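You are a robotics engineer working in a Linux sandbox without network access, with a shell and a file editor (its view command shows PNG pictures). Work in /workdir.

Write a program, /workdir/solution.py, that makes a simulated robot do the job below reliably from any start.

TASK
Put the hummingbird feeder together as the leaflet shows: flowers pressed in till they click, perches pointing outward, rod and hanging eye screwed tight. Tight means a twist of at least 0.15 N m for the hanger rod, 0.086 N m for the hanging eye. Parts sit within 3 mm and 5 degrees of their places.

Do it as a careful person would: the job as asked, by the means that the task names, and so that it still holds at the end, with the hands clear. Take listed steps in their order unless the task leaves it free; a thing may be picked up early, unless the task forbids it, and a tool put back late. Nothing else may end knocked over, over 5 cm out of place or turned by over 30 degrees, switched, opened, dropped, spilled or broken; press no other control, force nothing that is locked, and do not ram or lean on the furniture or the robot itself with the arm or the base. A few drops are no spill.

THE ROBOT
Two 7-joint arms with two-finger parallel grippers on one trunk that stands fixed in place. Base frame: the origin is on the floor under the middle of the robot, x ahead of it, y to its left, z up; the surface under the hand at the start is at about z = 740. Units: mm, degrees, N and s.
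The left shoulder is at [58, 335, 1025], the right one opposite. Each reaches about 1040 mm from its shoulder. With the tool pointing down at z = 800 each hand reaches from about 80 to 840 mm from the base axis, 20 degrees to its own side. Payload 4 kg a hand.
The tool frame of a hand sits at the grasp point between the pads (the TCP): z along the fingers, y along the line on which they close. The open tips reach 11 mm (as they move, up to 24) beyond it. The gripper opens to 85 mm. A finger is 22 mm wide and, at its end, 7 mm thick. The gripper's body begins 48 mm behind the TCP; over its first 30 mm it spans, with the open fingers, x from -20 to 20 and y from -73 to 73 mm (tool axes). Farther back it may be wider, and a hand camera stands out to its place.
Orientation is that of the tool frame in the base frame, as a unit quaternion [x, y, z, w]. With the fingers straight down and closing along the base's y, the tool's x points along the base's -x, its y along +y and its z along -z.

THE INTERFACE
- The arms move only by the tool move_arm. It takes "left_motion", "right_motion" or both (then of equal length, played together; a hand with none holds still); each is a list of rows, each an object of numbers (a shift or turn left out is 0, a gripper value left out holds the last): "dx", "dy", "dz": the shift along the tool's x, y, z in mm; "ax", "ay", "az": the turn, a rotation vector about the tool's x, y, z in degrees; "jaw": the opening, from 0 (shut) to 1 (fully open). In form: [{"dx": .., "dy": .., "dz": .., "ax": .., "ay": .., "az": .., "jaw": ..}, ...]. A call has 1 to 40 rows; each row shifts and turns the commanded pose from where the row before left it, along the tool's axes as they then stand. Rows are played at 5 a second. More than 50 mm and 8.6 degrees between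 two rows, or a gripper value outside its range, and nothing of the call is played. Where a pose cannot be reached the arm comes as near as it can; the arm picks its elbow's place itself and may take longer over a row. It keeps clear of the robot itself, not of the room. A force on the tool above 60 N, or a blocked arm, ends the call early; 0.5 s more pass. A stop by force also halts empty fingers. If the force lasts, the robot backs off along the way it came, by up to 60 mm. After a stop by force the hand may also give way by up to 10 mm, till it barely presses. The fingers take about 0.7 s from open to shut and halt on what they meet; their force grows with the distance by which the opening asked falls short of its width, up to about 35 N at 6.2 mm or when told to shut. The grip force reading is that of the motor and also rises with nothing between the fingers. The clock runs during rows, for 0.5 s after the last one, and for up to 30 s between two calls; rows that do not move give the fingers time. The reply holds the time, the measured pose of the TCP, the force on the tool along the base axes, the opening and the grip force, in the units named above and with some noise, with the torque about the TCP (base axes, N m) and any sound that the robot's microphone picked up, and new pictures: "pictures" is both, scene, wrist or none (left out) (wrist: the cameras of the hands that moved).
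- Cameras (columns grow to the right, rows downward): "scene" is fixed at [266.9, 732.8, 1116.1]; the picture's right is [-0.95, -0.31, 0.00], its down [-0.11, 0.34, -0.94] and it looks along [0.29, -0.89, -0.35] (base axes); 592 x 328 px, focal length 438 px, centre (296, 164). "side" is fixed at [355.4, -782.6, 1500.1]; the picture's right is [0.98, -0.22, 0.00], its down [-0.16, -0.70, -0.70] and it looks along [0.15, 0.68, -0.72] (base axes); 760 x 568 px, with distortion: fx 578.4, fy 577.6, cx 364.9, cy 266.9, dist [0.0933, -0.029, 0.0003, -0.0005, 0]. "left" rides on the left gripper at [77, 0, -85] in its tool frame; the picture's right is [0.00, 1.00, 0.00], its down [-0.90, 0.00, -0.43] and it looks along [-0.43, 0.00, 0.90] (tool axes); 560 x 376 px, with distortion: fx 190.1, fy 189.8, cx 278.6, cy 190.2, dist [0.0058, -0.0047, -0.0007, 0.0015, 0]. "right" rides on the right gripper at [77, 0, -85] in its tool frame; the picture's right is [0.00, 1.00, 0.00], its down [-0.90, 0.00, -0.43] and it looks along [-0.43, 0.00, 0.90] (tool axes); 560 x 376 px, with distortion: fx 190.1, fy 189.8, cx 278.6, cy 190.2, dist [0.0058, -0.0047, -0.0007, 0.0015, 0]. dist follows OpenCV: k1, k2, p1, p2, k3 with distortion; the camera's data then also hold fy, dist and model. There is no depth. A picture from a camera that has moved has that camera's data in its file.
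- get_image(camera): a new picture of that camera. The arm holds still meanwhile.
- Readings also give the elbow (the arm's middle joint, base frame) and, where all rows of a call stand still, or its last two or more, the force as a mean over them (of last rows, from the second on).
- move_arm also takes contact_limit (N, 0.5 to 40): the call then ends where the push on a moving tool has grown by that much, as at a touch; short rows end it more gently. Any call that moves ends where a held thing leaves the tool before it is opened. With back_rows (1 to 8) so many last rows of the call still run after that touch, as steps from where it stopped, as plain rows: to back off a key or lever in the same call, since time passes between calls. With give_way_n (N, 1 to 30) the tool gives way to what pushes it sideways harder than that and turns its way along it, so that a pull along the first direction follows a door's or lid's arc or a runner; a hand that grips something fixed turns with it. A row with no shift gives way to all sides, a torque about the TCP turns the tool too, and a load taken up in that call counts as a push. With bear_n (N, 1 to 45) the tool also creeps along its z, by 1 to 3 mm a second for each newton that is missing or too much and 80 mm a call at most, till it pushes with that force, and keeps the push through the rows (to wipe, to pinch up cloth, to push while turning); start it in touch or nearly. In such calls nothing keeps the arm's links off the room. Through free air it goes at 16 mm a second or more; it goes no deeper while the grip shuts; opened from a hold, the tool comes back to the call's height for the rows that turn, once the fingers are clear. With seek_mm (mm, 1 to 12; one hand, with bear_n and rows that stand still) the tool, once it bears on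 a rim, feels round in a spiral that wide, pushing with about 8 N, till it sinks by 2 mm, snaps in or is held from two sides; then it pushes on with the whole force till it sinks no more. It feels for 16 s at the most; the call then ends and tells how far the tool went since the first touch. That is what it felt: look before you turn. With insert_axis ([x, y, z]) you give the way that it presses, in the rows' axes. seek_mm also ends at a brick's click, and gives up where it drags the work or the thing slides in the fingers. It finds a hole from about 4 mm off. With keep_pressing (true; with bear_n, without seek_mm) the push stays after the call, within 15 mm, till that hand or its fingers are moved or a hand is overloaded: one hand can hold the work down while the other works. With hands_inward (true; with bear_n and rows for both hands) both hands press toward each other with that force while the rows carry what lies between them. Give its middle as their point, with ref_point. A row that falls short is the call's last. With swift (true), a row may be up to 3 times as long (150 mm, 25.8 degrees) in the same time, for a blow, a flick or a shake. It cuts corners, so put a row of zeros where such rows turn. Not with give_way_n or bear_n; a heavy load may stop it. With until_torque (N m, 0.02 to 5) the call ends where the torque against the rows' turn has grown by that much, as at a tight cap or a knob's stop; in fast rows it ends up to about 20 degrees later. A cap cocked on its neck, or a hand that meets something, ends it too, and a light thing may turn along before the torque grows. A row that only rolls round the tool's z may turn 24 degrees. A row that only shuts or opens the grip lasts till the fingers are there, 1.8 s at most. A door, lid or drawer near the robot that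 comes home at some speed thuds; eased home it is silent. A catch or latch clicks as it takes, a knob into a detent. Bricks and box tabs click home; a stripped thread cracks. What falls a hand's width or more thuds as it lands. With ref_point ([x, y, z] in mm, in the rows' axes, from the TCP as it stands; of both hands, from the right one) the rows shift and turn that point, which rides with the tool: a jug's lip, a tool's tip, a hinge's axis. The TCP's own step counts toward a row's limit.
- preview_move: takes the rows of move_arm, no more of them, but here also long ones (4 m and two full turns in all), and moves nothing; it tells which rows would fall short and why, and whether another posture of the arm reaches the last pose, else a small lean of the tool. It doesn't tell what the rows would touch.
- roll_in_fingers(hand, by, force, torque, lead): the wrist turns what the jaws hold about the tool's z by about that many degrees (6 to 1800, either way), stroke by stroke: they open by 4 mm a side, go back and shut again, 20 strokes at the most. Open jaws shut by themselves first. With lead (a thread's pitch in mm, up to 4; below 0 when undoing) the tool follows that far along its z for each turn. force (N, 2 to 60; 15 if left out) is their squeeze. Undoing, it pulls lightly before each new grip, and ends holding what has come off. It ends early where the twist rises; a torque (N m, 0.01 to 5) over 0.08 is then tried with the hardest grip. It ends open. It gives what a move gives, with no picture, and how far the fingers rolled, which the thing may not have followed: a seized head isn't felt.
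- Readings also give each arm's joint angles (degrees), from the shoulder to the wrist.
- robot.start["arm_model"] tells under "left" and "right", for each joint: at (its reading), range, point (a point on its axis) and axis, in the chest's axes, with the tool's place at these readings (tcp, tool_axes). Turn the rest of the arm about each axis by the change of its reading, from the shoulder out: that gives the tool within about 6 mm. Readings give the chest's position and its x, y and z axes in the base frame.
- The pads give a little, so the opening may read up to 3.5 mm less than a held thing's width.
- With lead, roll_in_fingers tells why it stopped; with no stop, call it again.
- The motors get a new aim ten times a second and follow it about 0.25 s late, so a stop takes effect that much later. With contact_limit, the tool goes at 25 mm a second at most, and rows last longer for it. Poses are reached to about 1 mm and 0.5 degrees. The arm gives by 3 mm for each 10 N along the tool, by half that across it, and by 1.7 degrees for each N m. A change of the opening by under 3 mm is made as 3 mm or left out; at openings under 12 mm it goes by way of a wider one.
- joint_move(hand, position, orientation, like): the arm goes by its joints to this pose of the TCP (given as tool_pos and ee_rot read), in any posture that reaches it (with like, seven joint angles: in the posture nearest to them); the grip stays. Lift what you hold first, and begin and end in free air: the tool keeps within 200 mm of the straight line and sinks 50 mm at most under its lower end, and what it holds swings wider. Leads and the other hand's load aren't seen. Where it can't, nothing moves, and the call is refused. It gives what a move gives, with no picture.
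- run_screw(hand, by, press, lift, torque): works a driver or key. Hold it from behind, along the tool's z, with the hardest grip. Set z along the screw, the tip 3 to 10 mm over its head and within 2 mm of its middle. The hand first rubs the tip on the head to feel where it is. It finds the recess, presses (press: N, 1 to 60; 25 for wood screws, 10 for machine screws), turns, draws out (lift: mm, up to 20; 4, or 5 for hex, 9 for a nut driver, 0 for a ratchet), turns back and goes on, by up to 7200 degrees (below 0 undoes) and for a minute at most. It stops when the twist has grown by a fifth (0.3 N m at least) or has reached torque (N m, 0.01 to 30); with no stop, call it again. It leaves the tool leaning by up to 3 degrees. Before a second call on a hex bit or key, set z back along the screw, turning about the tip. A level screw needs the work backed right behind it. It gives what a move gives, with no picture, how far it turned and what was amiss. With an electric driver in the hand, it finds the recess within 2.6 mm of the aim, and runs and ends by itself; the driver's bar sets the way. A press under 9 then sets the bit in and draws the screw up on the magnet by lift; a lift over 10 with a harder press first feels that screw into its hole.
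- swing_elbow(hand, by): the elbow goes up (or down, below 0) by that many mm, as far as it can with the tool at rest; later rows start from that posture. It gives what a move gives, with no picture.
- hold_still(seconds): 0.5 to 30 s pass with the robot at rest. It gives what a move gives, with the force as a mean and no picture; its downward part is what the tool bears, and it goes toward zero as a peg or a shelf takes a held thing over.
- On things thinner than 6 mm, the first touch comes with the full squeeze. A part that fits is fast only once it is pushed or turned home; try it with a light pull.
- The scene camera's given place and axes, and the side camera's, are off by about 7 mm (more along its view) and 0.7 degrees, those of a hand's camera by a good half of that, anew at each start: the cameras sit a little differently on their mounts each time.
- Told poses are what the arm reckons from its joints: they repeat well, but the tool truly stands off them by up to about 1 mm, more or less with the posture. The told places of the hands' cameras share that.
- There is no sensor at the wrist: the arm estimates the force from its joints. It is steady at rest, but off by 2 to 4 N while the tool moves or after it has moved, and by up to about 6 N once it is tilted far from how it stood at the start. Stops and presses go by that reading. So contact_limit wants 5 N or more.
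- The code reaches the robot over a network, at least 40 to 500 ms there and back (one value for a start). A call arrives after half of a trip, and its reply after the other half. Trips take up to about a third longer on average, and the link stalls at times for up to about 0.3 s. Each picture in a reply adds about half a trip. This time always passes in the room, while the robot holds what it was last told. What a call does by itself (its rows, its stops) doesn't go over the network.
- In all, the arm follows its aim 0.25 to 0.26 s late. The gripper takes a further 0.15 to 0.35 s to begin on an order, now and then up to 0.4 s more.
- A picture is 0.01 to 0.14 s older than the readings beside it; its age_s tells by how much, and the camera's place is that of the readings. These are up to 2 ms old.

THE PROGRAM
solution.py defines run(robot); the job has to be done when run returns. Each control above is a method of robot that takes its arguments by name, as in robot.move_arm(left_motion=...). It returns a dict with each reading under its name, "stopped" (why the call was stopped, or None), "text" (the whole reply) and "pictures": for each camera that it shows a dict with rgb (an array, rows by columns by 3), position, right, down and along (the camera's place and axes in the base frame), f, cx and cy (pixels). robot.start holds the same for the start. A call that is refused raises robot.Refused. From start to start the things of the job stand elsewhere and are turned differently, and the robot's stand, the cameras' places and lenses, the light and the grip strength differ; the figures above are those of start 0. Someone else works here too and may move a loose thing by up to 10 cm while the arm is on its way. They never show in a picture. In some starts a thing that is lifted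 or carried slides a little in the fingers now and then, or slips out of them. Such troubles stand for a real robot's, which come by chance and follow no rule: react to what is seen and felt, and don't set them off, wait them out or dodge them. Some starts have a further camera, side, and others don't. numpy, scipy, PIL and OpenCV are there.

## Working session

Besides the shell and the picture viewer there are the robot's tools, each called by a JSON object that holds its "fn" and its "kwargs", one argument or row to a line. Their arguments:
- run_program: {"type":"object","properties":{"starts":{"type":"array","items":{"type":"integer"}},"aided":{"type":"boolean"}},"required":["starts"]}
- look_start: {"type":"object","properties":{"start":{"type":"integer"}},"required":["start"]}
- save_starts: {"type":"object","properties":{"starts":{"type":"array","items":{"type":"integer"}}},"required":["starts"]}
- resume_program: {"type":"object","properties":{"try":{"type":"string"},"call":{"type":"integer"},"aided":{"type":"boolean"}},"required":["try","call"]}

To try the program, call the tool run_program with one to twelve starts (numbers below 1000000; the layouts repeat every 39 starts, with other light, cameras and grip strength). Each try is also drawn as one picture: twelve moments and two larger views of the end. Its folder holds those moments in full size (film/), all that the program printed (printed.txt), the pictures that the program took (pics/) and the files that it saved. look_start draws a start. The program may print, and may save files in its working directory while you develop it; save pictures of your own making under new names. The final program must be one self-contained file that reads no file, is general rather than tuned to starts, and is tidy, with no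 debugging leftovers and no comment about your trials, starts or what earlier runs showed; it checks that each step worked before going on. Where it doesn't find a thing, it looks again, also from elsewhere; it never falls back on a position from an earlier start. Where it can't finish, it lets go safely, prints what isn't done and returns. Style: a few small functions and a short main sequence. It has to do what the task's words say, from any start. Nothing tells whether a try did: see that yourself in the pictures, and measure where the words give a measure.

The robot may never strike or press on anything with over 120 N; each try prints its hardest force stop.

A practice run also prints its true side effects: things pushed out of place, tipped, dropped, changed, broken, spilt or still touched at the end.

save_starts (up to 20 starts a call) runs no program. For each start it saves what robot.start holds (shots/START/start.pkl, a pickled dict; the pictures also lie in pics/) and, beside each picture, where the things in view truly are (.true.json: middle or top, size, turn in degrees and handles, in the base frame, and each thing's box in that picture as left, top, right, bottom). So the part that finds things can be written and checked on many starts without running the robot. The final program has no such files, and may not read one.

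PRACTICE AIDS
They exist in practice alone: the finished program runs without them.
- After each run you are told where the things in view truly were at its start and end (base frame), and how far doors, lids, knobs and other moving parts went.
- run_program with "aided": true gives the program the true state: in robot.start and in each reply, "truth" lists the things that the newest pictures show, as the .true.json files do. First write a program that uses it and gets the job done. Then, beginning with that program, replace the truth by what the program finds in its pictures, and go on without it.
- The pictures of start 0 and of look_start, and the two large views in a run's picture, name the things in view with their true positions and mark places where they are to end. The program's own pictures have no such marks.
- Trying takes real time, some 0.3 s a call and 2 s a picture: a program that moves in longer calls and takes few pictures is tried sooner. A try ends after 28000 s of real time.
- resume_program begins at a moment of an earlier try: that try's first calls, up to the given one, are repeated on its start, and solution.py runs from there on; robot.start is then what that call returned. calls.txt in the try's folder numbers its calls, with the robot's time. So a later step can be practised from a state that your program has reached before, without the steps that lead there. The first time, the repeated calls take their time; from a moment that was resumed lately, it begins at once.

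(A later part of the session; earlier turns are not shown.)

```bash
cd /workdir && ls && cat core.py
```

```text
P.json
P2.json
P3.json
core.py
dev.py
ex1.py
ex2.py
ex3.py
ex4.py
exlib.py
lib0.py
m1.py
m2.py
m3.py
mont.py
pics
runs
shots
solution.py
start0
t1.py
t2.py
t3.py
t4.py
t5.py
tab.py
v
from collections import namedtuple

import cv2
import numpy as np
from scipy import ndimage
from scipy.spatial.transform import Rotation

TABLE = 740.0
UP = np.array([0.0, 0.0, 1.0])
norm = np.linalg.norm


# ---------------------------------------------------------------- geometry

def rot(axis, degrees):
    """Rotation matrix about 'x', 'y', 'z' or a unit vector."""
    if isinstance(axis, str):
        axis = np.eye(3)['xyz'.index(axis)]
    return cv2.Rodrigues(np.radians(degrees) * np.asarray(axis, float))[0]


def pose(place=(0, 0, 0), axes=np.eye(3)):
    frame = np.eye(4)
    frame[:3, :3], frame[:3, 3] = axes, place
    return frame


def apply(frame, points):
    return np.asarray(points, float) @ frame[:3, :3].T + frame[:3, 3]


def inverse(frame):
    return pose(-frame[:3, :3].T @ frame[:3, 3], frame[:3, :3].T)


def shifted(frame, shift):
    return pose(frame[:3, 3] + shift, frame[:3, :3])


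def twist(six):
    """The pose for a shift (mm) and a rotation vector (degrees)."""
    return pose(six[:3], cv2.Rodrigues(np.radians(np.asarray(six[3:], float)))[0])


def untwist(frame):
    return np.r_[frame[:3, 3], Rotation.from_matrix(frame[:3, :3]).as_rotvec(degrees=True)]


def heading(vector):
    return np.degrees(np.arctan2(vector[1], vector[0]))


def tilt(frame):
    return np.degrees(np.arccos(np.clip(frame[2, 2], -1, 1)))


def lathe(*profile, at=(0, 0), sides=32):
    """Points of a convex body of revolution, given as (radius, height) pairs."""
    a = np.arange(sides) * 2 * np.pi / sides
    return np.concatenate([np.c_[at[0] + r * np.cos(a), at[1] + r * np.sin(a), np.full(sides, z)]
                           for r, z in profile])


def box(xs, ys, zs):
    return np.array([[x, y, z] for x in xs for y in ys for z in zs], float)


def fourfold(*pieces):
    return [piece @ rot('z', 90 * k).T for k in range(4) for piece in pieces]


def torus(radius, thick, height, sides=16):
    """An upright ring in the x-z plane, as convex pieces."""
    section = lathe((thick, 0), at=(radius, 0), sides=8)
    cuts = [section @ rot('y', 360 * k / sides).T + [0, 0, height] for k in range(sides + 1)]
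    return [np.r_[a, b] for a, b in zip(cuts, cuts[1:])]


# ---------------------------------------------------------------- the parts

Part = namedtuple('Part', 'colour pieces')
PARTS = {
    'bowl': Part('white', [lathe((50, 0), (66, 11), (69.5, 24), (69.6, 37), sides=64)]),
    'stud': Part('brass', [lathe((2.7, 64), (2.7, 75), (2, 76), sides=12)]),
    'cover': Part('red', [lathe((75.3, 0.5), (75.3, 10.8), sides=72), lathe((16, 11), (16, 29))]
                  + fourfold(box((60, 97.9), (-9.5, 9.5), (6.1, 10.8)),
                             box((83.2, 89.8), (-3.3, 3.3), (11, 26)),
                             lathe((9, 11), (9, 22), at=(47, 0), sides=12))),
    'flower': Part('yellow', [lathe((2.8, 0), (3.8, 3), (3.8, 12), sides=12),
                              lathe((12.3, 11), (12.7, 19), (12, 19.8))]),
    'perch': Part('green', [box((-8, 8), (-8, 8), (0, 16)), box((8, 37), (-2.75, 2.75), (0.5, 5)),
                            lathe((1.3, -20.8), (2.65, -18.6), (2.65, 18.6), (1.3, 20.8), sides=10)
                            @ rot('x', 90).T + [37.5, 0, 2.65]]),
    'washer': Part('black', [lathe((12.4, 0), (12.9, 0.5), (12.9, 7.5), (12.4, 8))]),
    'rod': Part('brass', [lathe((11.4, 0), (12.4, 1), (12.4, 14.2), (11.4, 15.2)),
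                          lathe((3.7, 15), (3.7, 87), sides=12), lathe((8.7, 87), (8.7, 90)),
                          lathe((2.7, 90), (2.7, 128.5), sides=12)]),
    'moat': Part('red', [lathe((24.2, 0), (26.9, 2.8), (26.9, 25.5), (26.2, 26.2), sides=48),
                         lathe((7, 26), (7, 30), sides=12)]),
    'eye': Part('brass', [lathe((10.7, 0), (11.7, 1), (11.7, 12.6), (11.2, 13.2)),
                          lathe((8, 13), (5, 16), sides=12)] + torus(11.9, 2.1, 27.4)),
}

# Per colour: hue range, least saturation, and the mix of R, G and B that falls across its outline.
Colour = namedtuple('Colour', 'hues saturation mix')
COLOURS = {
    'red': Colour((-40, 12), 0.22, (1, -1, 0)),
    'wood': Colour((16, 31), 0.27, (1, 0, -1)),
    'brass': Colour((32, 62), 0.30, (0, 1, -1)),
    'yellow': Colour((38, 66), 0.38, (0, 1, -1)),
    'green': Colour((75, 195), 0.10, (-1, 0, 0)),
    'white': Colour((200, 260), 0.09, (-0.7, 0, 1)),
    'black': Colour((-60, 300), 0.0, (-1, 0, 0)),
}


def tip_reach(gap):
    """How far the finger tips stand beyond the TCP at an opening."""
    return np.sqrt(57.15 ** 2 - (gap / 2 - 5.5) ** 2) - 32.5


def gripper_pieces(gap):
    """The gripper as convex pieces in the tool frame."""
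    tip, y = tip_reach(gap), gap / 2
    finger = [np.r_[box((-11, 11), (y, y + 7.5), (tip - 38, tip)), box((-8, 8), (y + 13,), (tip - 38, tip - 25))],
              np.r_[box((-14, 14), (y + 1, y + 28), (tip - 55, tip - 38))],
              np.r_[box((-20, 20), (y, y + 14), (tip - 50, tip - 40)), box((-20, 20), (5, 20), (-90, -75))],
              np.r_[box((-14, 14), (y + 18, y + 31), (tip - 55, tip - 42)),
                    box((-14, 14), (y / 1.6 + 28, y / 1.6 + 47), (-95, -80))]]
    return finger + [piece * [1, -1, 1] for piece in finger] + [
        box((-20, 20), (-40, 40), (-70, -48)), lathe((40, -68), (40, -75), sides=16)]


# ---------------------------------------------------------------- pictures

CAMERA = pose((77, 0, -85), rot('y', -25.4) @ rot('z', 90))


class View:
    """An undistorted picture of a hand camera, in which the table is neutral grey."""

    def __init__(self, picture, mount, gap):
        self.focal = np.array([picture['f'], picture.get('fy', picture['f'])])
        self.centre = np.array([picture['cx'], picture['cy']])
        lens = np.array([[self.focal[0], 0, self.centre[0]], [0, self.focal[1], self.centre[1]], [0, 0, 1]])
        self.shape = picture['rgb'].shape[:2]
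        maps = cv2.initUndistortRectifyMap(lens, np.array(picture.get('dist', [0.0] * 5), float), None, lens,
                                           self.shape[::-1], cv2.CV_32FC1)
        rgb = cv2.remap(np.float32(picture['rgb']), *maps, cv2.INTER_CUBIC, borderMode=cv2.BORDER_REPLICATE)
        axes = Rotation.from_matrix(np.array([picture[k] for k in ('right', 'down', 'along')]).T).as_matrix()
        self.told = pose(picture['position'], axes)
        self.mount_at(mount)
        tool = self.told @ inverse(CAMERA)
        hidden = self.paint([self.project(apply(tool, piece)) for piece in gripper_pieces(gap)])
        self.free = cv2.dilate(hidden, np.ones((5, 5), np.uint8), borderValue=1) == 0
        seen = rgb[self.free][::7]
        plain = (seen.min(1) > 0.62 * seen.max(1)) & (seen.max(1) > 60) & (seen[:, 2] < 0.95 * seen[:, 0])
        self.rgb = cv2.GaussianBlur(rgb / np.median(seen[plain] if plain.sum() > 50 else seen, 0), (0, 0), 0.6)
        self.cache = {}

    def mount_at(self, mount):
        self.frame = self.told @ mount
        self.back = inverse(self.frame)

    def project(self, points):
        local = apply(self.back, points)
        return local[..., :2] / np.maximum(local[..., 2:], 8.0) * self.focal + self.centre

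    def cast(self, pixels, height):
        """Where the rays through pixels meet the level plane at a height."""
        flat = (np.asarray(pixels, float) - self.centre) / self.focal
        ray = np.concatenate([flat, np.ones_like(flat[..., :1])], -1) @ self.frame[:3, :3].T
        return self.frame[:3, 3] + ray * (height - self.frame[2, 3]) / np.minimum(ray[..., 2:], -0.02)

    def paint(self, outlines, fine=1, corner=(0, 0), shape=None):
        """A mask of the convex hulls of sets of pixels."""
        mask = np.zeros(np.multiply(self.shape if shape is None else shape, fine), np.uint8)
        for pixels in outlines:
            scaled = np.clip((pixels - corner + 0.5) * fine - 0.5, -2e3 * fine, 2e3 * fine)
            cv2.fillConvexPoly(mask, cv2.convexHull(np.int32(np.round(scaled * 8))), 1, shift=3)
        return mask

    def mask(self, colour):
        if colour not in self.cache:
            hue, saturation, value = cv2.split(cv2.cvtColor(np.maximum(self.rgb, 1e-3), cv2.COLOR_RGB2HSV))
            (low, high), least, _ = COLOURS[colour]
            mask = ((hue - low) % 360 <= high - low) & (saturation >= least)
            if colour in ('green', 'black'):
                shade = value / cv2.blur(cv2.morphologyEx(value, cv2.MORPH_CLOSE, np.ones((71, 71))), (9, 9))
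                green = (self.rgb[..., 1] > 1.15 * self.rgb[..., 0]) & (self.rgb[..., 1] > self.rgb[..., 2])
                mask &= shade < 0.85 if colour == 'green' else (shade < 0.5) & (saturation < 0.35) & ~green
            self.cache[colour] = np.uint8(mask & (value > (0.55 if colour == 'white' else 0.04)))
        return self.cache[colour]

    def layers(self, colour):
        """The colour's contrast channel and its softened mask."""
        if (colour, 'layers') not in self.cache:
            self.cache[colour, 'layers'] = (self.rgb @ np.float32(COLOURS[colour].mix),
                                            cv2.GaussianBlur(np.float32(self.mask(colour)), (0, 0), 1.0))
        return self.cache[colour, 'layers']


def outline(view, pieces, frame):
    """Points of a body's visible outline (in its own frame), their pixels and outward normals."""
    drawn = [view.project(apply(frame, piece)) for piece in pieces]
    points, normals = [], []
    for piece, pixels in zip(pieces, drawn):
        hull = cv2.convexHull(np.float32(pixels), returnPoints=False)[:, 0]
        sides = pixels[np.roll(hull, -1)] - pixels[hull]
        length = norm(sides, axis=1) + 1e-9
        along = np.arange(0.75, min(length.sum(), 3000), 1.5)
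        k = np.searchsorted(np.cumsum(length), along)
        share = (1 - (np.cumsum(length)[k] - along) / length[k])[:, None]
        points.append(piece[hull[k]] * (1 - share) + piece[np.roll(hull, -1)[k]] * share)
        normals.append(sides[k][:, ::-1] * [1, -1] / length[k, None])
    points, normals = np.concatenate(points), np.concatenate(normals)
    pixels = view.project(apply(frame, points))
    keep = ((pixels > 5) & (pixels < np.array(view.shape[::-1]) - 6)).all(1)
    keep[keep] = view.free[tuple(np.int32(pixels[keep].round()).T[::-1])]
    if keep.any():
        corner = np.floor(pixels[keep].min(0)) - 4
        body = view.paint(drawn, 3, corner, np.int32(pixels[keep].max(0) - corner + 5)[::-1])
        for out in (0.9, 2.2):
            probe = np.int32((pixels[keep] + out * normals[keep] - corner + 0.5) * 3)
            keep[keep] = body[probe[:, 1], probe[:, 0]] == 0
    return points[keep], pixels[keep], normals[keep]


def find_edges(view, colour, pixels, normals, span):
    """How far along the normals the colour's edge lies, and whether there is one."""
    contrast, inside = view.layers(colour)
    steps = np.arange(-span - 2, span + 2.01, 0.5)
    where = np.float32(pixels[:, None] + steps[:, None] * normals[:, None])
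    profile = cv2.remap(contrast, where, None, cv2.INTER_CUBIC, borderMode=cv2.BORDER_REPLICATE)
    member = cv2.remap(inside, where, None, cv2.INTER_LINEAR)
    fall = profile[:, 2:-4] - profile[:, 4:-2]
    rank = fall[:, 1:] * np.clip(member[:, 1:-6] - 0.6 * member[:, 7:], 0, 1) / (1 + (steps[4:-3] / span) ** 2)
    k, rows = rank[:, :-1].argmax(1) + 1, np.arange(len(pixels))
    fall = np.pad(fall, ((0, 0), (1, 1)), 'edge')
    k = k + 1
    k = np.clip(k + np.argmax([fall[rows, k + d] for d in (-1, 0, 1)], 0) - 1, 1, fall.shape[1] - 2)
    before, peak, after = (fall[rows, k + d] for d in (-1, 0, 1))
    nudge = np.clip(0.5 * (before - after) / np.minimum(before - 2 * peak + after, -1e-6), -1, 1)
    return steps[k + 2] + 0.5 * nudge, rank.max(1) > 0.008


def fit(sightings, place, spread, spans=(6, 4, 2.5, 1.5, 1.5)):
    """Move models onto their outlines. `sightings` are (view, part) pairs, and `place(x, k)` gives
    the pose in sighting k for the parameters x, which are expected within `spread` of zero.
    Returns x and, for each sighting, the share of the outline that lies on an edge."""
    spread = np.maximum(np.asarray(spread, float), 1e-6)
    x, support = np.zeros(len(spread)), [0.0] * len(sightings)
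    for span in spans:
        slopes, misses = [np.zeros((0, len(x)))], [np.zeros(0)]
        for k, (view, part) in enumerate(sightings):
            points, pixels, normals = outline(view, part.pieces, place(x, k))
            if len(points) < 6:
                continue
            miss, seen = find_edges(view, part.colour, pixels, normals, span)
            support[k] = np.mean(seen & (abs(miss) < 1.3))
            slope = [((view.project(apply(place(x + 0.01 * unit, k), points)) - pixels) * normals).sum(1) / 0.01
                     for unit in np.eye(len(x))]
            slopes.append(np.transpose(slope)[seen])
            misses.append(miss[seen])
        slope, miss, step = np.concatenate(slopes), np.concatenate(misses), np.zeros(len(x))
        for _ in range(4):
            weighted = slope.T / (1 + ((miss - slope @ step) / (0.45 * span)) ** 2)
            step = np.linalg.solve(weighted @ slope + np.diag(spread ** -2.0), weighted @ miss - x / spread ** 2)
        x = x + step
    return x, support


def refine(views, part, frame, spread, axes=np.eye(3), **options):
    """Fit one part's pose; `spread` is its freedom along and about `axes` (mm, degrees)."""
    pivot = pose(apply(frame, np.concatenate(part.pieces).mean(0) * [0, 0, 1]), axes)
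    rest = inverse(pivot) @ frame
    x, support = fit([(view, part) for view in views], lambda x, k: pivot @ twist(x) @ rest, spread, **options)
    return pivot @ twist(x) @ rest, min(support)


# ---------------------------------------------------------------- the arms

DOWN = np.diag([-1.0, 1.0, -1.0])
ROW = ('dx', 'dy', 'dz', 'ax', 'ay', 'az')


class Hand:
    def __init__(self, robot, name):
        self.robot, self.name = robot, name
        self.side = 1 if name == 'left' else -1
        self.shoulder = np.add(robot.start['chest position'], robot.start['arm_model'][name]['point'][1])
        self.mount = np.eye(4)
        self.read(robot.start)
        self.aim = self.tool

    def read(self, reply):
        self.reply = reply
        self.tool = pose(reply[self.name + '_tool_pos'], Rotation.from_quat(reply[self.name + '_ee_rot']).as_matrix())
        self.gap = reply[self.name + '_finger_gap']
        self.force = np.array(reply[self.name + '_force'])
        return reply

    def view(self):
        return View(self.reply['pictures'][self.name], self.mount, self.gap)

    def bearing(self, place):
        return heading(np.asarray(place)[:2] - self.shoulder[:2])

    def split(self, frame):
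        """A tool pose as place, lean (a rotation vector) and yaw within the wrist's range."""
        axis = np.cross(-UP, frame[:3, 2])
        lean = axis / max(norm(axis), 1e-9) * np.degrees(np.arccos(np.clip(-frame[2, 2], -1, 1)))
        yaw = heading(-(twist(np.r_[0, 0, 0, lean])[:3, :3].T @ frame[:3, 0]))
        middle = self.bearing(frame[:3, 3]) + self.side * 155
        return np.r_[frame[:3, 3], lean[:2], middle + (yaw - middle + 180) % 360 - 180]

    def rows(self, way, step, turn):
        """Rows that lead the tool through the poses of `way`."""
        rows, last, start = [], self.aim, self.split(self.aim)
        for goal in map(self.split, way):
            change = goal - start
            count = int(max(norm(change[:3]) / step, (norm(change[3:5]) + abs(change[5])) / turn)) + 1
            for k in range(1, count + 1):
                s = start + change * k / count
                frame = twist(np.r_[s[:5], 0]) @ pose(axes=rot('z', s[5]) @ DOWN)
                rows.append(dict(zip(ROW, untwist(inverse(last) @ frame).tolist())))
                last = frame
            start = goal
        return rows

    def play(self, rows, look=False, **options):
        for k in range(0, len(rows), 40):
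            if look and k + 40 >= len(rows):
                options['pictures'] = 'wrist'
            if self.read(self.robot.move_arm(**{self.name + '_motion': rows[k:k + 40]}, **options))['stopped']:
                break
        for row in rows:
            self.aim = self.aim @ twist([row.get(key, 0) for key in ROW])
        if self.reply['stopped'] or 'bear_n' in options:
            self.aim = self.tool
        return self.reply

    def go(self, *way, gap=None, step=48, turn=8.4, rest=0, **options):
        rows = self.rows(way, step, turn) + [{}] * rest
        if gap is not None:
            rows[0]['jaw'] = gap / 85
        if step > 50 or turn > 8.6:
            options['swift'] = True
        return self.play(rows, **options)

    def jaws(self, gap, **options):
        return self.play([{'jaw': gap / 85}], **options)
```

```bash
cd /workdir && cat exlib.py && echo ------- && cat ex4.py && echo ------ && cat ex3.py && ls runs && tail -30 runs/006_start16/calls.txt
```

```text
np.set_printoptions(precision=2,suppress=True,linewidth=150)
def dn(p,yaw=0): return pose(p,rot('z',yaw)@DOWN)
def say(h,tag,goal=None):
    r=h.reply; extra={k:v for k,v in r.items() if not k.startswith(('left','right','chest','pictures','text','truth','clock','arm_model','stopped in')) and v}
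    print(f"[{r['clock']}] {h.name[0]} {tag}: p={h.tool[:3,3]}",'' if goal is None else f"err={untwist(inverse(goal)@h.tool)}",f"gap={h.gap} F={h.force} T={r[h.name+'_torque']} gf={r[h.name+'_grip_force']}",extra or '')
def other(h): return [l for l in h.reply['text'].split('\n') if not l.startswith(('left_','right_','chest','clock'))]
def settle(h,goal,tol=.25,n=4,**kw):
    for k in range(n):
        e=untwist(inverse(goal)@h.tool)
        if norm(e[:2])<tol and abs(e[2])<2*tol and norm(e[3:])<.4: break
        h.go(goal,**kw); say(h,'settle',goal)
def at_height(h,z): return pose((*h.aim[:2,3],max(z,h.aim[2,3])),h.aim[:3,:3])
def travel(h,goal,z=900,**kw):
    up=pose((*goal[:2,3],max(z,goal[2,3])),goal[:3,:3])
    h.go(at_height(h,z),up,goal,**kw)
def calibrate(h,kind,T,top):
    V=[]; b=h.bearing(T[:3,3])
    for psi,back,side,z in((20,45,0,45),(110,0,30,85),(200,45,0,45),(110,70,-30,45)):
        yaw=b+h.side*psi; g=dn(T[:3,3]+rot('z',yaw)@[back,side,0]+[0,0,top+z],yaw)
        if not V: travel(h,g,930,look=True,rest=2)
        else: h.go(g,look=True,rest=2,step=48,turn=20)
        say(h,'cal',g); V.append(h.view())
    def place(x,k): return V[k].frame@inverse(V[k].told@twist(x[:6]))@T@twist(np.r_[x[6:8],0,0,0,x[8]])
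    x,s=fit([(v,PARTS[kind]) for v in V],place,[8,8,8,1,1,1,20,20,10],(14,10,6,4,2.5,1.5,1.5))
    h.mount=twist(x[:6]); print('MOUNT',h.name,repr(x),s)
    return T@twist(np.r_[x[6:8],0,0,0,x[8]])
def pick(h,kind,T,yaw,tipz,width,top,squeeze=0):
    """T rough; yaw absolute, or relative to the part for a perch"""
    y=lambda T: yaw+(heading(T[:,0]) if kind=='perch' else 0)
    g=dn(T[:3,3]+rot('z',y(T))@[40,0,0]+[0,0,top+45],y(T))
    travel(h,g,max(880,g[2,3]),gap=width+16,look=True,rest=2); say(h,'look',g)
    T,s=refine([h.view()],PARTS[kind],T,[9,9,0,0,0,9]); print(' fit',kind,T[:3,3],heading(T[:,0]),s)
    g=dn(T[:3,3]+[0,0,tipz+tip_reach(width)],y(T))
    h.go(shifted(g,[0,0,top-tipz+12]),g,rest=1); say(h,'down',g)
    G=h.tool; h.jaws(squeeze); say(h,'shut',g)
    hold=inverse(G)@T; hold[1,3]=0
    h.go(shifted(g,[0,0,15]),look=True,rest=2); say(h,'lift')
    H,s=refine([h.view()],PARTS[kind],h.tool@hold,[3,1,3,1,3,3],h.tool[:3,:3]); print(' inhand',inh(h,hold,H),s)
    return hold
def insert(h,kind,hold,seat,depth,press,z=900,target=None):
    g=seat@inverse(hold)
    hv=shifted(g,[0,0,depth+18]); travel(h,hv,z,look=True,rest=2); say(h,'hover',hv); v=h.view()
    H,s=refine([v],PARTS[kind],h.tool@hold,[3,1,3,1,3,3],h.tool[:3,:3]); print(' inhand',inh(h,hold,H),s)
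    if target:
        T,s=refine([v],PARTS[target[0]],target[1],[5,5,0,0,0,3]); print(' target',T[:3,3],heading(T[:,0]),s)
        g=T@inverse(target[1])@g
    hv=shifted(g,[0,0,depth+3]); h.go(hv,rest=2); say(h,'near',hv)
    h.go(shifted(g,[0,0,-3]),contact_limit=6); say(h,'descend',g); print(other(h))
    if h.tool[2,3]-g[2,3]>min(4,depth/2):
        h.play([{}]*3,bear_n=press,seek_mm=4); say(h,'seek',g); print(other(h))
    else:
        h.play([{}]*6,bear_n=press); say(h,'press',g); print(other(h))
    return g
def release(h,width,rise=50):
    h.jaws(width+10); say(h,'open'); h.go(shifted(h.tool,[0,0,rise]),look=True,rest=2); say(h,'up')
    for t in h.reply.get('truth',[]): 
        if norm(np.array(t['centre'][:2])-h.tool[:2,3])<130: print('   ',t['name'],t['centre'],t['yaw'],t['tilt'])

def inh(h,hold,H):
    A=inverse(h.tool)@H
    return np.r_[A[:3,3]-hold[:3,3],untwist(A@inverse(hold))[3:]]
def truth(h,*names):
    for t in h.reply.get('truth',[]):
        if any(n in t['name'] for n in names): print('   ',{k:v for k,v in t.items() if k not in('size','box')})
-------
def run(robot):
    L,R=Hand(robot,'left'),Hand(robot,'right')
    R.mount=twist(np.array([-3.22, -2.95, 14.07, -0.42, -0.16, -0.29]))
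    travel(R,dn((450,-380,950),-10),950,step=70,turn=20)
    g=dn((500,300,950),30)
    for d in([0,0,20],[0,0,3],[20,0,0],[0,0,20],[0,-20,0],[0,0,3]):
        L.go(shifted(g,d),g,rest=2); say(L,f'from {d}',g); print(L.reply['left_joint angles'])
    for k in range(6): L.play([{'dx':.3}]); say(L,'step',L.aim); print(L.reply['left_joint angles'])
    C=calibrate(L,'cover',pose((537,-51,769),rot('z',-77)),40); print(repr(C))
    hold=pick(L,'washer',pose((675,93,740)),0,1.5,26,8,20)
    insert(L,'washer',hold,pose(C[:3,3]+[0,0,29]),9,6,880,('cover',C)); release(L,26)
    hold=pick(L,'rod',pose((750,343,740)) if 0 else pose((760,343,740)),280,93,6,129)
    insert(L,'rod',hold,pose(C[:3,3]+[0,0,40]),7,5,1010,('cover',C))
    for k in range(3):
        L.play([{'az':20}]*5,bear_n=5); say(L,'turn'); print(other(L)); 
    L.read(robot.get_image(camera='left')); truth(L,'rod','cover','bowl')
    for k in range(2):
        L.read(robot.roll_in_fingers(hand='left',by=720,lead=1,torque=.1)); say(L,'roll'); print(other(L))
        L.read(robot.get_image(camera='left')); truth(L,'rod','cover','bowl')
------
def run(robot):
    L,R=Hand(robot,'left'),Hand(robot,'right')
    g=dn((500,400,1000),30); L.go(g); say(L,'go',g)
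    for k in range(2): L.play([{}]); say(L,'zero',g)
    for k in range(3): L.go(g); say(L,'again',g)
    for k in range(2): L.play([{'dx':.3}]); say(L,'step',g)
    r=robot.preview_move(right_motion=[{'dx':-480,'dz':200},{'az':-100}]); print({k:v for k,v in r.items()})
    r=robot.preview_move(right_motion=[{'dx':-48,'dz':20},{'az':100}]); print({k:v for k,v in r.items()})
    B=calibrate(R,'bowl',pose((535,10,740)),76)
    hold=pick(R,'bowl',B,-10,41,7,76)
    B=shifted(B,[0,-62,0]); g=B@inverse(hold)
    R.go(shifted(g,[0,0,15])); R.go(shifted(g,[0,0,-3]),contact_limit=6); say(R,'set',g); release(R,10,60)
    R.go(dn((400,-380,950),-10))
    B=calibrate(L,'bowl',B,76)
    hold=pick(L,'cover',pose((516,220,740),rot('z',-80)),0,13,32,29)
    C=pose(B[:3,3]+[0,0,30],rot('z',-80)); g=insert(L,'cover',hold,C,40,12,900,('bowl',B)); release(L,32,70)
    C,s=refine([L.view()],PARTS['cover'],C,[5,5,5,0,0,5]); print('COVER',repr(C),s)
    travel(L,dn((400,380,950),20))
    hold=pick(R,'flower',pose((595,-330,740)),-10,8,26,20)
    seat=pose(apply(C,(47,0,11)),rot('z',0)); insert(R,'flower',hold,seat,11,25,860,('cover',C)); release(R,26)
    hold=pick(R,'perch',pose((576,-205,740),rot('z',86)),180,3,16,16)
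    seat=C@pose((86.5,0,11)); insert(R,'perch',hold,seat,15,15,860,('cover',C)); release(R,16)
002_start1
004_start2
005_start2
006_start16
54 80.1 s move_arm
55 81.8 s move_arm
56 82.6 s move_arm
57 85.1 s move_arm
58 86.0 s move_arm
59 86.8 s move_arm
60 87.6 s move_arm
61 88.4 s move_arm
62 89.2 s move_arm
63 90.7 s move_arm
64 92.5 s move_arm
65 93.9 s move_arm
66 94.9 s move_arm
67 98.5 s move_arm
68 99.8 s move_arm
69 100.6 s move_arm
70 101.4 s move_arm
71 102.2 s move_arm
72 103.6 s move_arm
73 104.4 s move_arm
74 109.7 s move_arm
75 110.6 s move_arm
76 111.4 s move_arm
77 112.2 s move_arm
78 113.0 s move_arm
79 113.8 s move_arm
80 115.2 s move_arm
81 117.0 s move_arm
82 119.2 s move_arm
83 120.3 s move_arm
```

{"fn": "resume_program", "kwargs": {
  "try": "006_start16",
  "call": 83,
  "aided": true
}}

```text
start 16: the program crashed; ended at 197 s after 39 calls; force stops 1, the hardest at 71 N; side effects: hf rod is still touched; picture: runs/007_start16/film.png
truly, at the start (base frame, mm): nectar bowl middle [535.0, 10.0, 778.0], turned 89.0 degrees; feeder cover middle [516.0, 220.0, 754.0], turned -125.0 degrees; green perch middle [406.0, -87.0, 748.0], turned 60.0 degrees; green perch middle [817.0, -292.0, 748.0], turned -97.0 degrees; green perch middle [278.0, -233.0, 748.0], turned 68.0 degrees; green perch middle [575.0, -189.0, 748.0], turned 86.0 degrees; sealing washer middle [675.0, 93.0, 744.0], turned 92.0 degrees; ant moat middle [569.0, 418.0, 755.0], turned 63.0 degrees; feeder flower middle [729.0, -196.0, 750.0], turned 146.0 degrees; feeder flower middle [632.0, -197.0, 750.0], turned -145.0 degrees; feeder flower middle [361.0, -408.0, 750.0], turned 51.0 degrees; feeder flower middle [595.0, -330.0, 750.0], turned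 130.0 degrees; hanger rod middle [760.0, 343.0, 804.0], turned -78.0 degrees; hanging eye middle [699.0, -104.0, 752.0], turned -36.0 degrees; feeder leaflet middle [888.0, 9.0, 873.0], turned -91.0 degrees
truly, at the end (base frame, mm): nectar bowl middle [536.0, -51.0, 778.0], turned 92.0 degrees; feeder cover middle [536.0, -51.0, 783.0], turned -122.0 degrees; green perch middle [406.0, -87.0, 748.0], turned 60.0 degrees; green perch middle [817.0, -292.0, 748.0], turned -97.0 degrees; green perch middle [278.0, -233.0, 748.0], turned 68.0 degrees; green perch middle [560.0, -151.0, 788.0], turned -77.0 degrees; sealing washer middle [536.0, -51.0, 802.0], turned 91.0 degrees; ant moat middle [569.0, 418.0, 755.0], turned 63.0 degrees; feeder flower middle [729.0, -196.0, 750.0], turned 146.0 degrees; feeder flower middle [632.0, -197.0, 750.0], turned -145.0 degrees; feeder flower middle [361.0, -408.0, 750.0], turned 51.0 degrees; feeder flower middle [547.0, -96.0, 792.0], turned 131.0 degrees; hanger rod middle [731.0, 373.0, 805.0], turned 21.0 degrees; hanging eye middle [699.0, -104.0, 752.0], turned -36.0 degrees; feeder leaflet middle [888.0, 9.0, 873.0], turned -91.0 degrees
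8 952. ] err=[347.92 289.48   2.78  -0.44  -0.53   0.52] gap=5.6 F=[ 1.4 -0.3 -1.3] T=[0.14, 0.3, -0.07] gf=26.0 
 inhand [-1.04  0.62  4.08 -0.03 -0.97  0.33] 0.9545454545454546
 target [537.5  -49.66 769.  ] -76.92811843449863 0.8
[184.7] l near: p=[760.2 343.9 937.2] err=[349.56 287.74   2.59  -0.37  -0.44   0.77] gap=5.6 F=[0.9 0.2 0. ] T=[-0.09, 0.18, -0.01] gf=26.6 
[185.9] l descend: p=[759.8 343.7 924.4] err=[349.4  287.3    5.38  -0.37  -0.44   0.77] gap=5.6 F=[ 0.2  0.7 -0.1] T=[-0.15, 0.09, -0.02] gf=26.2 
["left joints allow a turn about the tool's z of: [270.0, -80.0]"]
[187.7] l press: p=[759.8 344.1 911.4] err=[349.69 287.32  18.39  -0.37  -0.44   0.77] gap=5.6 F=[1.2 1.1 0.2] T=[-0.17, 0.32, 0.0] gf=25.8 
["left joints allow a turn about the tool's z of: [270.0, -80.0]"]
[190.9] l turn: p=[759.2 344.6 884.1]  gap=5.6 F=[-0.6  0.1 -0.8] T=[-0.09, 0.05, 0.05] gf=26.2 
["left joints allow a turn about the tool's z of: [170.0, -190.0]"]
[194.1] l turn: p=[760.7 345.  857. ]  gap=5.6 F=[1.4 0.2 4.2] T=[-0.07, 0.15, -0.07] gf=25.5 
["left joints allow a turn about the tool's z of: [70.0, -290.0]"]
[197.2] l turn: p=[723.4 375.5 855.9]  gap=5.6 F=[-0.3 -0.5  2.9] T=[0.03, 0.36, -0.02] gf=26.3 {'stopped': 'stopped in row 5 (left hand): the force on the tool passed its limit at 71 N (the readings are from after the stop); the commanded pose is now the measured one', 'stops so far': '1, the hardest at 71 N'}
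['left hand out of reach, approached as far as the arm can: row 5 (row 5: joint 7 at its end (1 is at the shoulder); short by 0.0 mm and 10.0 degrees)', "left joints allow a turn about the tool's z of: [0.0, -360.0]", 'stops so far: 1, the hardest at 71 N', 'stopped in row 5 (left hand): the force on the tool passed its limit at 71 N (the readings are from after the stop); the commanded pose is now the measured one']
Traceback (most recent call last):
  File "solution.py", line 432, in run
    L.read(robot.get_image(camera='left')); truth(L,'rod','cover','bowl')
    ~~~~~~^^^^^^^^^^^^^^^^^^^^^^^^^^^^^^^^
  File "solution.py", line 298, in read
    self.tool = pose(reply[self.name + '_tool_pos'], Rotation.from_quat(reply[self.name + '_ee_rot']).as_matrix())
                     ~~~~~^^^^^^^^^^^^^^^^^^^^^^^^^
KeyError: 'left_tool_pos'
```

```bash
cd /workdir && cat runs/007_start16/printed.txt | cut -c1-330 && ls runs/007_start16/pics | head -50
```

```text
[127.0] l from [0, 0, 20]: p=[500.  299.4 949.9] err=[ 0.3  -0.52  0.1  -0.22 -0.06  0.09] gap=42.4 F=[1.4 0.5 0. ] T=[-0.08, 0.26, -0.05] gf=0.0 
[-8.8, 24.6, -18.3, 95.1, 8.8, 61.8, 138.1]
[128.4] l from [0, 0, 3]: p=[499.8 299.4 950.2] err=[ 0.47 -0.42 -0.2  -0.22 -0.06  0.2 ] gap=42.4 F=[0.8 0.1 0.2] T=[0.0, 0.09, -0.04] gf=0.0 
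[-8.8, 24.6, -18.3, 95.1, 8.8, 61.8, 138.1]
[129.8] l from [20, 0, 0]: p=[499.9 300.4 950.4] err=[-0.11  0.4  -0.4  -0.22 -0.06  0.09] gap=42.4 F=[ 0.8 -0.5  1.1] T=[0.04, 0.14, -0.02] gf=0.1 
[-9.1, 24.6, -18.5, 95.1, 8.9, 61.8, 138.1]
[131.2] l from [0, 0, 20]: p=[500.3 299.6 950. ] err=[-0.06 -0.5   0.   -0.22 -0.06  0.2 ] gap=42.4 F=[0.  0.7 1.1] T=[0.01, 0.06, 0.05] gf=0.0 
[-9.1, 24.7, -18.6, 95.0, 8.9, 61.8, 137.9]
[132.6] l from [0, -20, 0]: p=[499.4 299.7 950.4] err=[ 0.67  0.04 -0.4  -0.22 -0.06  0.2 ] gap=42.4 F=[ 1.6 -0.2  0.9] T=[-0.02, 0.22, -0.12] gf=0.1 
[-9.2, 24.6, -18.8, 95.2, 9.0, 61.8, 137.9]
[134.0] l from [0, 0, 3]: p=[500.3 300.  950.6] err=[-0.26 -0.15 -0.6  -0.22 -0.06  0.2 ] gap=42.4 F=[1.9 0.4 0.1] T=[-0.07, 0.28, -0.05] gf=0.1 
[-9.3, 24.7, -18.8, 95.0, 9.0, 61.9, 137.9]
[134.9] l step: p=[499.4 299.8 950.1] err=[ 0.32  0.13 -0.1  -0.22 -0.06  0.2 ] gap=42.4 F=[1.8 0.3 0.4] T=[0.01, 0.31, -0.07] gf=0.1 
[-9.2, 24.7, -18.8, 95.1, 9.0, 61.8, 137.9]
[135.7] l step: p=[499.5 299.9 950.1] err=[-0.12  0.16 -0.1  -0.22 -0.06  0.2 ] gap=42.4 F=[1.6 0.3 0.4] T=[0.01, 0.3, -0.09] gf=0.0 
[-9.3, 24.7, -18.8, 95.1, 9.0, 61.8, 137.9]
[136.7] l step: p=[498.8 299.4 950.3] err=[ 0.44  0.08 -0.3  -0.22 -0.06  0.2 ] gap=42.4 F=[1.5 0.6 0.6] T=[0.0, 0.26, -0.08] gf=0.0 
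[-9.2, 24.6, -18.9, 95.3, 9.0, 61.7, 137.8]
[137.5] l step: p=[498.8 299.5 950.3] err=[ 0.09  0.17 -0.3  -0.22 -0.06  0.2 ] gap=42.4 F=[1.4 0.6 0.4] T=[0.0, 0.26, -0.09] gf=0.0 
[-9.2, 24.6, -18.9, 95.3, 9.0, 61.7, 137.8]
[138.3] l step: p=[498.8 299.5 950.2] err=[-0.21  0.17 -0.2  -0.22 -0.06  0.2 ] gap=42.4 F=[1.4 0.4 0.3] T=[0.04, 0.26, -0.09] gf=0.2 
[-9.2, 24.6, -18.9, 95.3, 9.0, 61.7, 137.8]
[139.1] l step: p=[498.8 299.5 950.2] err=[-0.51  0.17 -0.2  -0.22 -0.06  0.2 ] gap=42.4 F=[1.5 0.6 0.5] T=[0.02, 0.28, -0.08] gf=0.0 
[-9.2, 24.6, -18.9, 95.3, 9.0, 61.7, 137.8]
[142.5] l cal: p=[579.5 -65.9 853.6] err=[-0.04 -0.27  0.4  -0.15 -0.21 -0.09] gap=42.4 F=[ 0.4 -0.3  0.1] T=[0.04, 0.15, 0.01] gf=0.0 
[144.7] l cal: p=[508.8 -41.6 894.5] err=[ 0.28 -0.28 -0.5   0.03  0.16 -0.26] gap=42.4 F=[ 2.5  0.  -0.4] T=[-0.04, 0.38, 0.02] gf=0.1 
[147.1] l cal: p=[493.6 -36.3 853.7] err=[-0.82  0.21  0.3   0.11 -0.02  0.14] gap=42.4 F=[0.7 0.  0.1] T=[0.06, 0.15, -0.04] gf=0.1 
[149.4] l cal: p=[587.6   5.  854.1] err=[ 0.59  0.36 -0.1   0.07 -0.09  0.15] gap=42.4 F=[-0.9  0.3 -0.3] T=[0.03, -0.03, -0.06] gf=0.0 
MOUNT left array([-1.24,  5.28, -0.76, -0.1 , -0.31, -0.55, -0.96,  0.24,  0.47]) [np.float64(0.9569288389513109), np.float64(0.9453125), np.float64(0.9344569288389513), np.float64(0.9977678571428571)]
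array([[  0.23,   0.97,   0.  , 537.02],
       [ -0.97,   0.23,   0.  , -50.01],
       [  0.  ,   0.  ,   1.  , 769.  ],
       [  0.  ,   0.  ,   0.  ,   1.  ]])
[153.1] l look: p=[714.8  92.8 793. ] err=[ 0.2  -0.2   0.    0.11  0.11 -0.11] gap=42.4 F=[0.4 0.1 0.1] T=[0.05, 0.21, -0.02] gf=0.1 
 fit washer [675.76  94.14 740.  ] 1.4272742630121402 1.0
[154.5] l down: p=[675.6  93.8 766.1] err=[ 0.16 -0.34 -0.44  0.11  0.   -0.11] gap=42.4 F=[-0.1  0.5  1.8] T=[-0.09, 0.02, -0.06] gf=0.1 
[156.4] l shut: p=[675.5  93.9 766. ] err=[ 0.26 -0.24 -0.34  0.23  0.   -0.11] gap=24.4 F=[0.4 0.1 0.9] T=[-0.04, 0.1, -0.05] gf=15.5 
[157.6] l lift: p=[675.2  94.2 780.7]  gap=24.4 F=[ 0.  -0.5  0.7] T=[0.13, -0.03, -0.01] gf=16.2 
 inhand [-1.43  1.44  1.03 -0.05 -0.87 -0.15] 1.0
[160.4] l hover: p=[536.1 -50.2 851.2] err=[ 0.75 -0.27 -0.1   0.    0.23 -0.05] gap=24.4 F=[ 1.  -0.4  0.1] T=[0.02, 0.16, 0.0] gf=15.5 
 inhand [-1.52  1.46  0.89 -0.07 -0.73  0.04] 1.0
 target [536.69 -49.83 769.  ] -76.54456944215 0.9484029484029484
[161.7] l near: p=[536.1 -50.3 836. ] err=[ 0.42 -0.54  0.1   0.    0.23 -0.07] gap=25.6 F=[ 1.7  1.6 -0.7] T=[-0.26, 0.3, 0.05] gf=18.9 
[162.9] l descend: p=[536.1 -50.7 822.4] err=[ 0.41 -0.93  1.7   0.23  0.11 -0.07] gap=26.0 F=[2.4 0.4 3.1] T=[-0.33, 0.25, 0.03] gf=19.6 
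["left joints allow a turn about the tool's z of: [60.0, -350.0]"]
[164.7] l press: p=[536.1 -50.6 822.3] err=[ 0.41 -0.83  1.8   0.23  0.11 -0.07] gap=26.0 F=[1.8 0.8 5.7] T=[-0.32, 0.27, 0.01] gf=19.1 
["left joints allow a turn about the tool's z of: [60.0, -350.0]"]
[166.4] l open: p=[536.  -50.6 822.2]  gap=36.0 F=[1.8 1.2 1.2] T=[-0.27, 0.28, 0.03] gf=0.0 
[167.8] l up: p=[535.6 -50.3 868.9]  gap=36.0 F=[0.6 1.1 0. ] T=[-0.06, 0.17, -0.11] gf=0.0 
    nectar bowl [536.0, -51.0, 778.0] 92.0 0
    feeder cover [536.0, -51.0, 783.0] -122.0 0
    green perch [560.0, -151.0, 788.0] -77.0 0
    sealing washer [536.0, -51.0, 802.0] 91.0 0
    feeder flower [547.0, -96.0, 792.0] 131.0 0
[176.1] l look: p=[767.4 302.5 912.6] err=[-1.17  0.25  1.4  -0.19  0.31  0.18] gap=22.0 F=[ 0.5  0.2 -0.3] T=[0.09, 0.07, -0.04] gf=0.1 
 fit rod [760.15 344.3  740.  ] -0.5255018413315858 1.0
[178.4] l down: p=[760.6 344.  856.9] err=[-0.38  0.4   0.7  -0.2   0.47  0.18] gap=22.0 F=[ 0.5 -0.5 -0.1] T=[0.07, 0.12, -0.06] gf=0.1 
[179.8] l shut: p=[760.6 344.  856.8] err=[-0.38  0.4   0.8  -0.19  0.31  0.18] gap=5.6 F=[ 0.8 -0.2  0.1] T=[0.0, 0.18, -0.07] gf=26.2 
[181.0] l lift: p=[760.9 344.3 872.8]  gap=5.6 F=[-0.4 -0.5  0. ] T=[0.07, 0.06, -0.12] gf=25.9 
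 inhand [-1.22  0.42  2.92 -0.07 -0.94  0.01] 0.9545454545454546
[183.4] l hover: p=[759.  343.8 952. ] err=[347.92 289.48   2.78  -0.44  -0.53   0.52] gap=5.6 F=[ 1.4 -0.3 -1.3] T=[0.14, 0.3, -0.07] gf=26.0 
 inhand [-1.04  0.62  4.08 -0.03 -0.97  0.33] 0.9545454545454546
 target [537.5  -49.66 769.  ] -76.92811843449863 0.8
[184.7] l near: p=[760.2 343.9 937.2] err=[349.56 287.74   2.59  -0.37  -0.44   0.77] gap=5.6 F=[0.9 0.2 0. ] T=[-0.09, 0.18, -0.01] gf=26.6 
[185.9] l descend: p=[759.8 343.7 924.4] err=[349.4  287.3    5.38  -0.37  -0.44   0.77] gap=5.6 F=[ 0.2  0.7 -0.1] T=[-0.15, 0.09, -0.02] gf=26.2 
["left joints allow a turn about the tool's z of: [270.0, -80.0]"]
[187.7] l press: p=[759.8 344.1 911.4] err=[349.69 287.32  18.39  -0.37  -0.44   0.77] gap=5.6 F=[1.2 1.1 0.2] T=[-0.17, 0.32, 0.0] gf=25.8 
["left joints allow a turn about the tool's z of: [270.0, -80.0]"]
[190.9] l turn: p=[759.2 344.6 884.1]  gap=5.6 F=[-0.6  0.1 -0.8] T=[-0.09, 0.05, 0.05] gf=26.2 
["left joints allow a turn about the tool's z of: [170.0, -190.0]"]
[194.1] l turn: p=[760.7 345.  857. ]  gap=5.6 F=[1.4 0.2 4.2] T=[-0.07, 0.15, -0.07] gf=25.5 
["left joints allow a turn about the tool's z of: [70.0, -290.0]"]
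[197.2] l turn: p=[723.4 375.5 855.9]  gap=5.6 F=[-0.3 -0.5  2.9] T=[0.03, 0.36, -0.02] gf=26.3 {'stopped': 'stopped in row 5 (left hand): the force on the tool passed its limit at 71 N (the readings are from after the stop); the commanded pose is now the measured one', 'stops so far': '1, the hardest at 71 N'}
['left hand out of reach, approached as far as the arm can: row 5 (row 5: joint 7 at its end (1 is at the shoulder); short by 0.0 mm and 10.0 degrees)', "left joints allow a turn about the tool's z of: [0.0, -360.0]", 'stops so far: 1, the hardest at 71 N', 'stopped in row 5 (left hand): the force on the tool passed its limit at
Traceback (most recent call last):
  File "solution.py", line 432, in run
    L.read(robot.get_image(camera='left')); truth(L,'rod','cover','bowl')
    ~~~~~~^^^^^^^^^^^^^^^^^^^^^^^^^^^^^^^^
  File "solution.py", line 298, in read
    self.tool = pose(reply[self.name + '_tool_pos'], Rotation.from_quat(reply[self.name + '_ee_rot']).as_matrix())
                     ~~~~~^^^^^^^^^^^^^^^^^^^^^^^^^
KeyError: 'left_tool_pos'
103_right.json
103_right.png
119_left.json
119_left.png
121_left.json
121_left.png
122_left.json
122_left.png
123_left.json
123_left.png
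124_left.json
124_left.png
128_left.json
128_left.png
129_left.json
129_left.png
135_left.json
135_left.png
136_left.json
136_left.png
140_left.json
140_left.png
141_left.json
141_left.png
150_left.json
150_left.png
```

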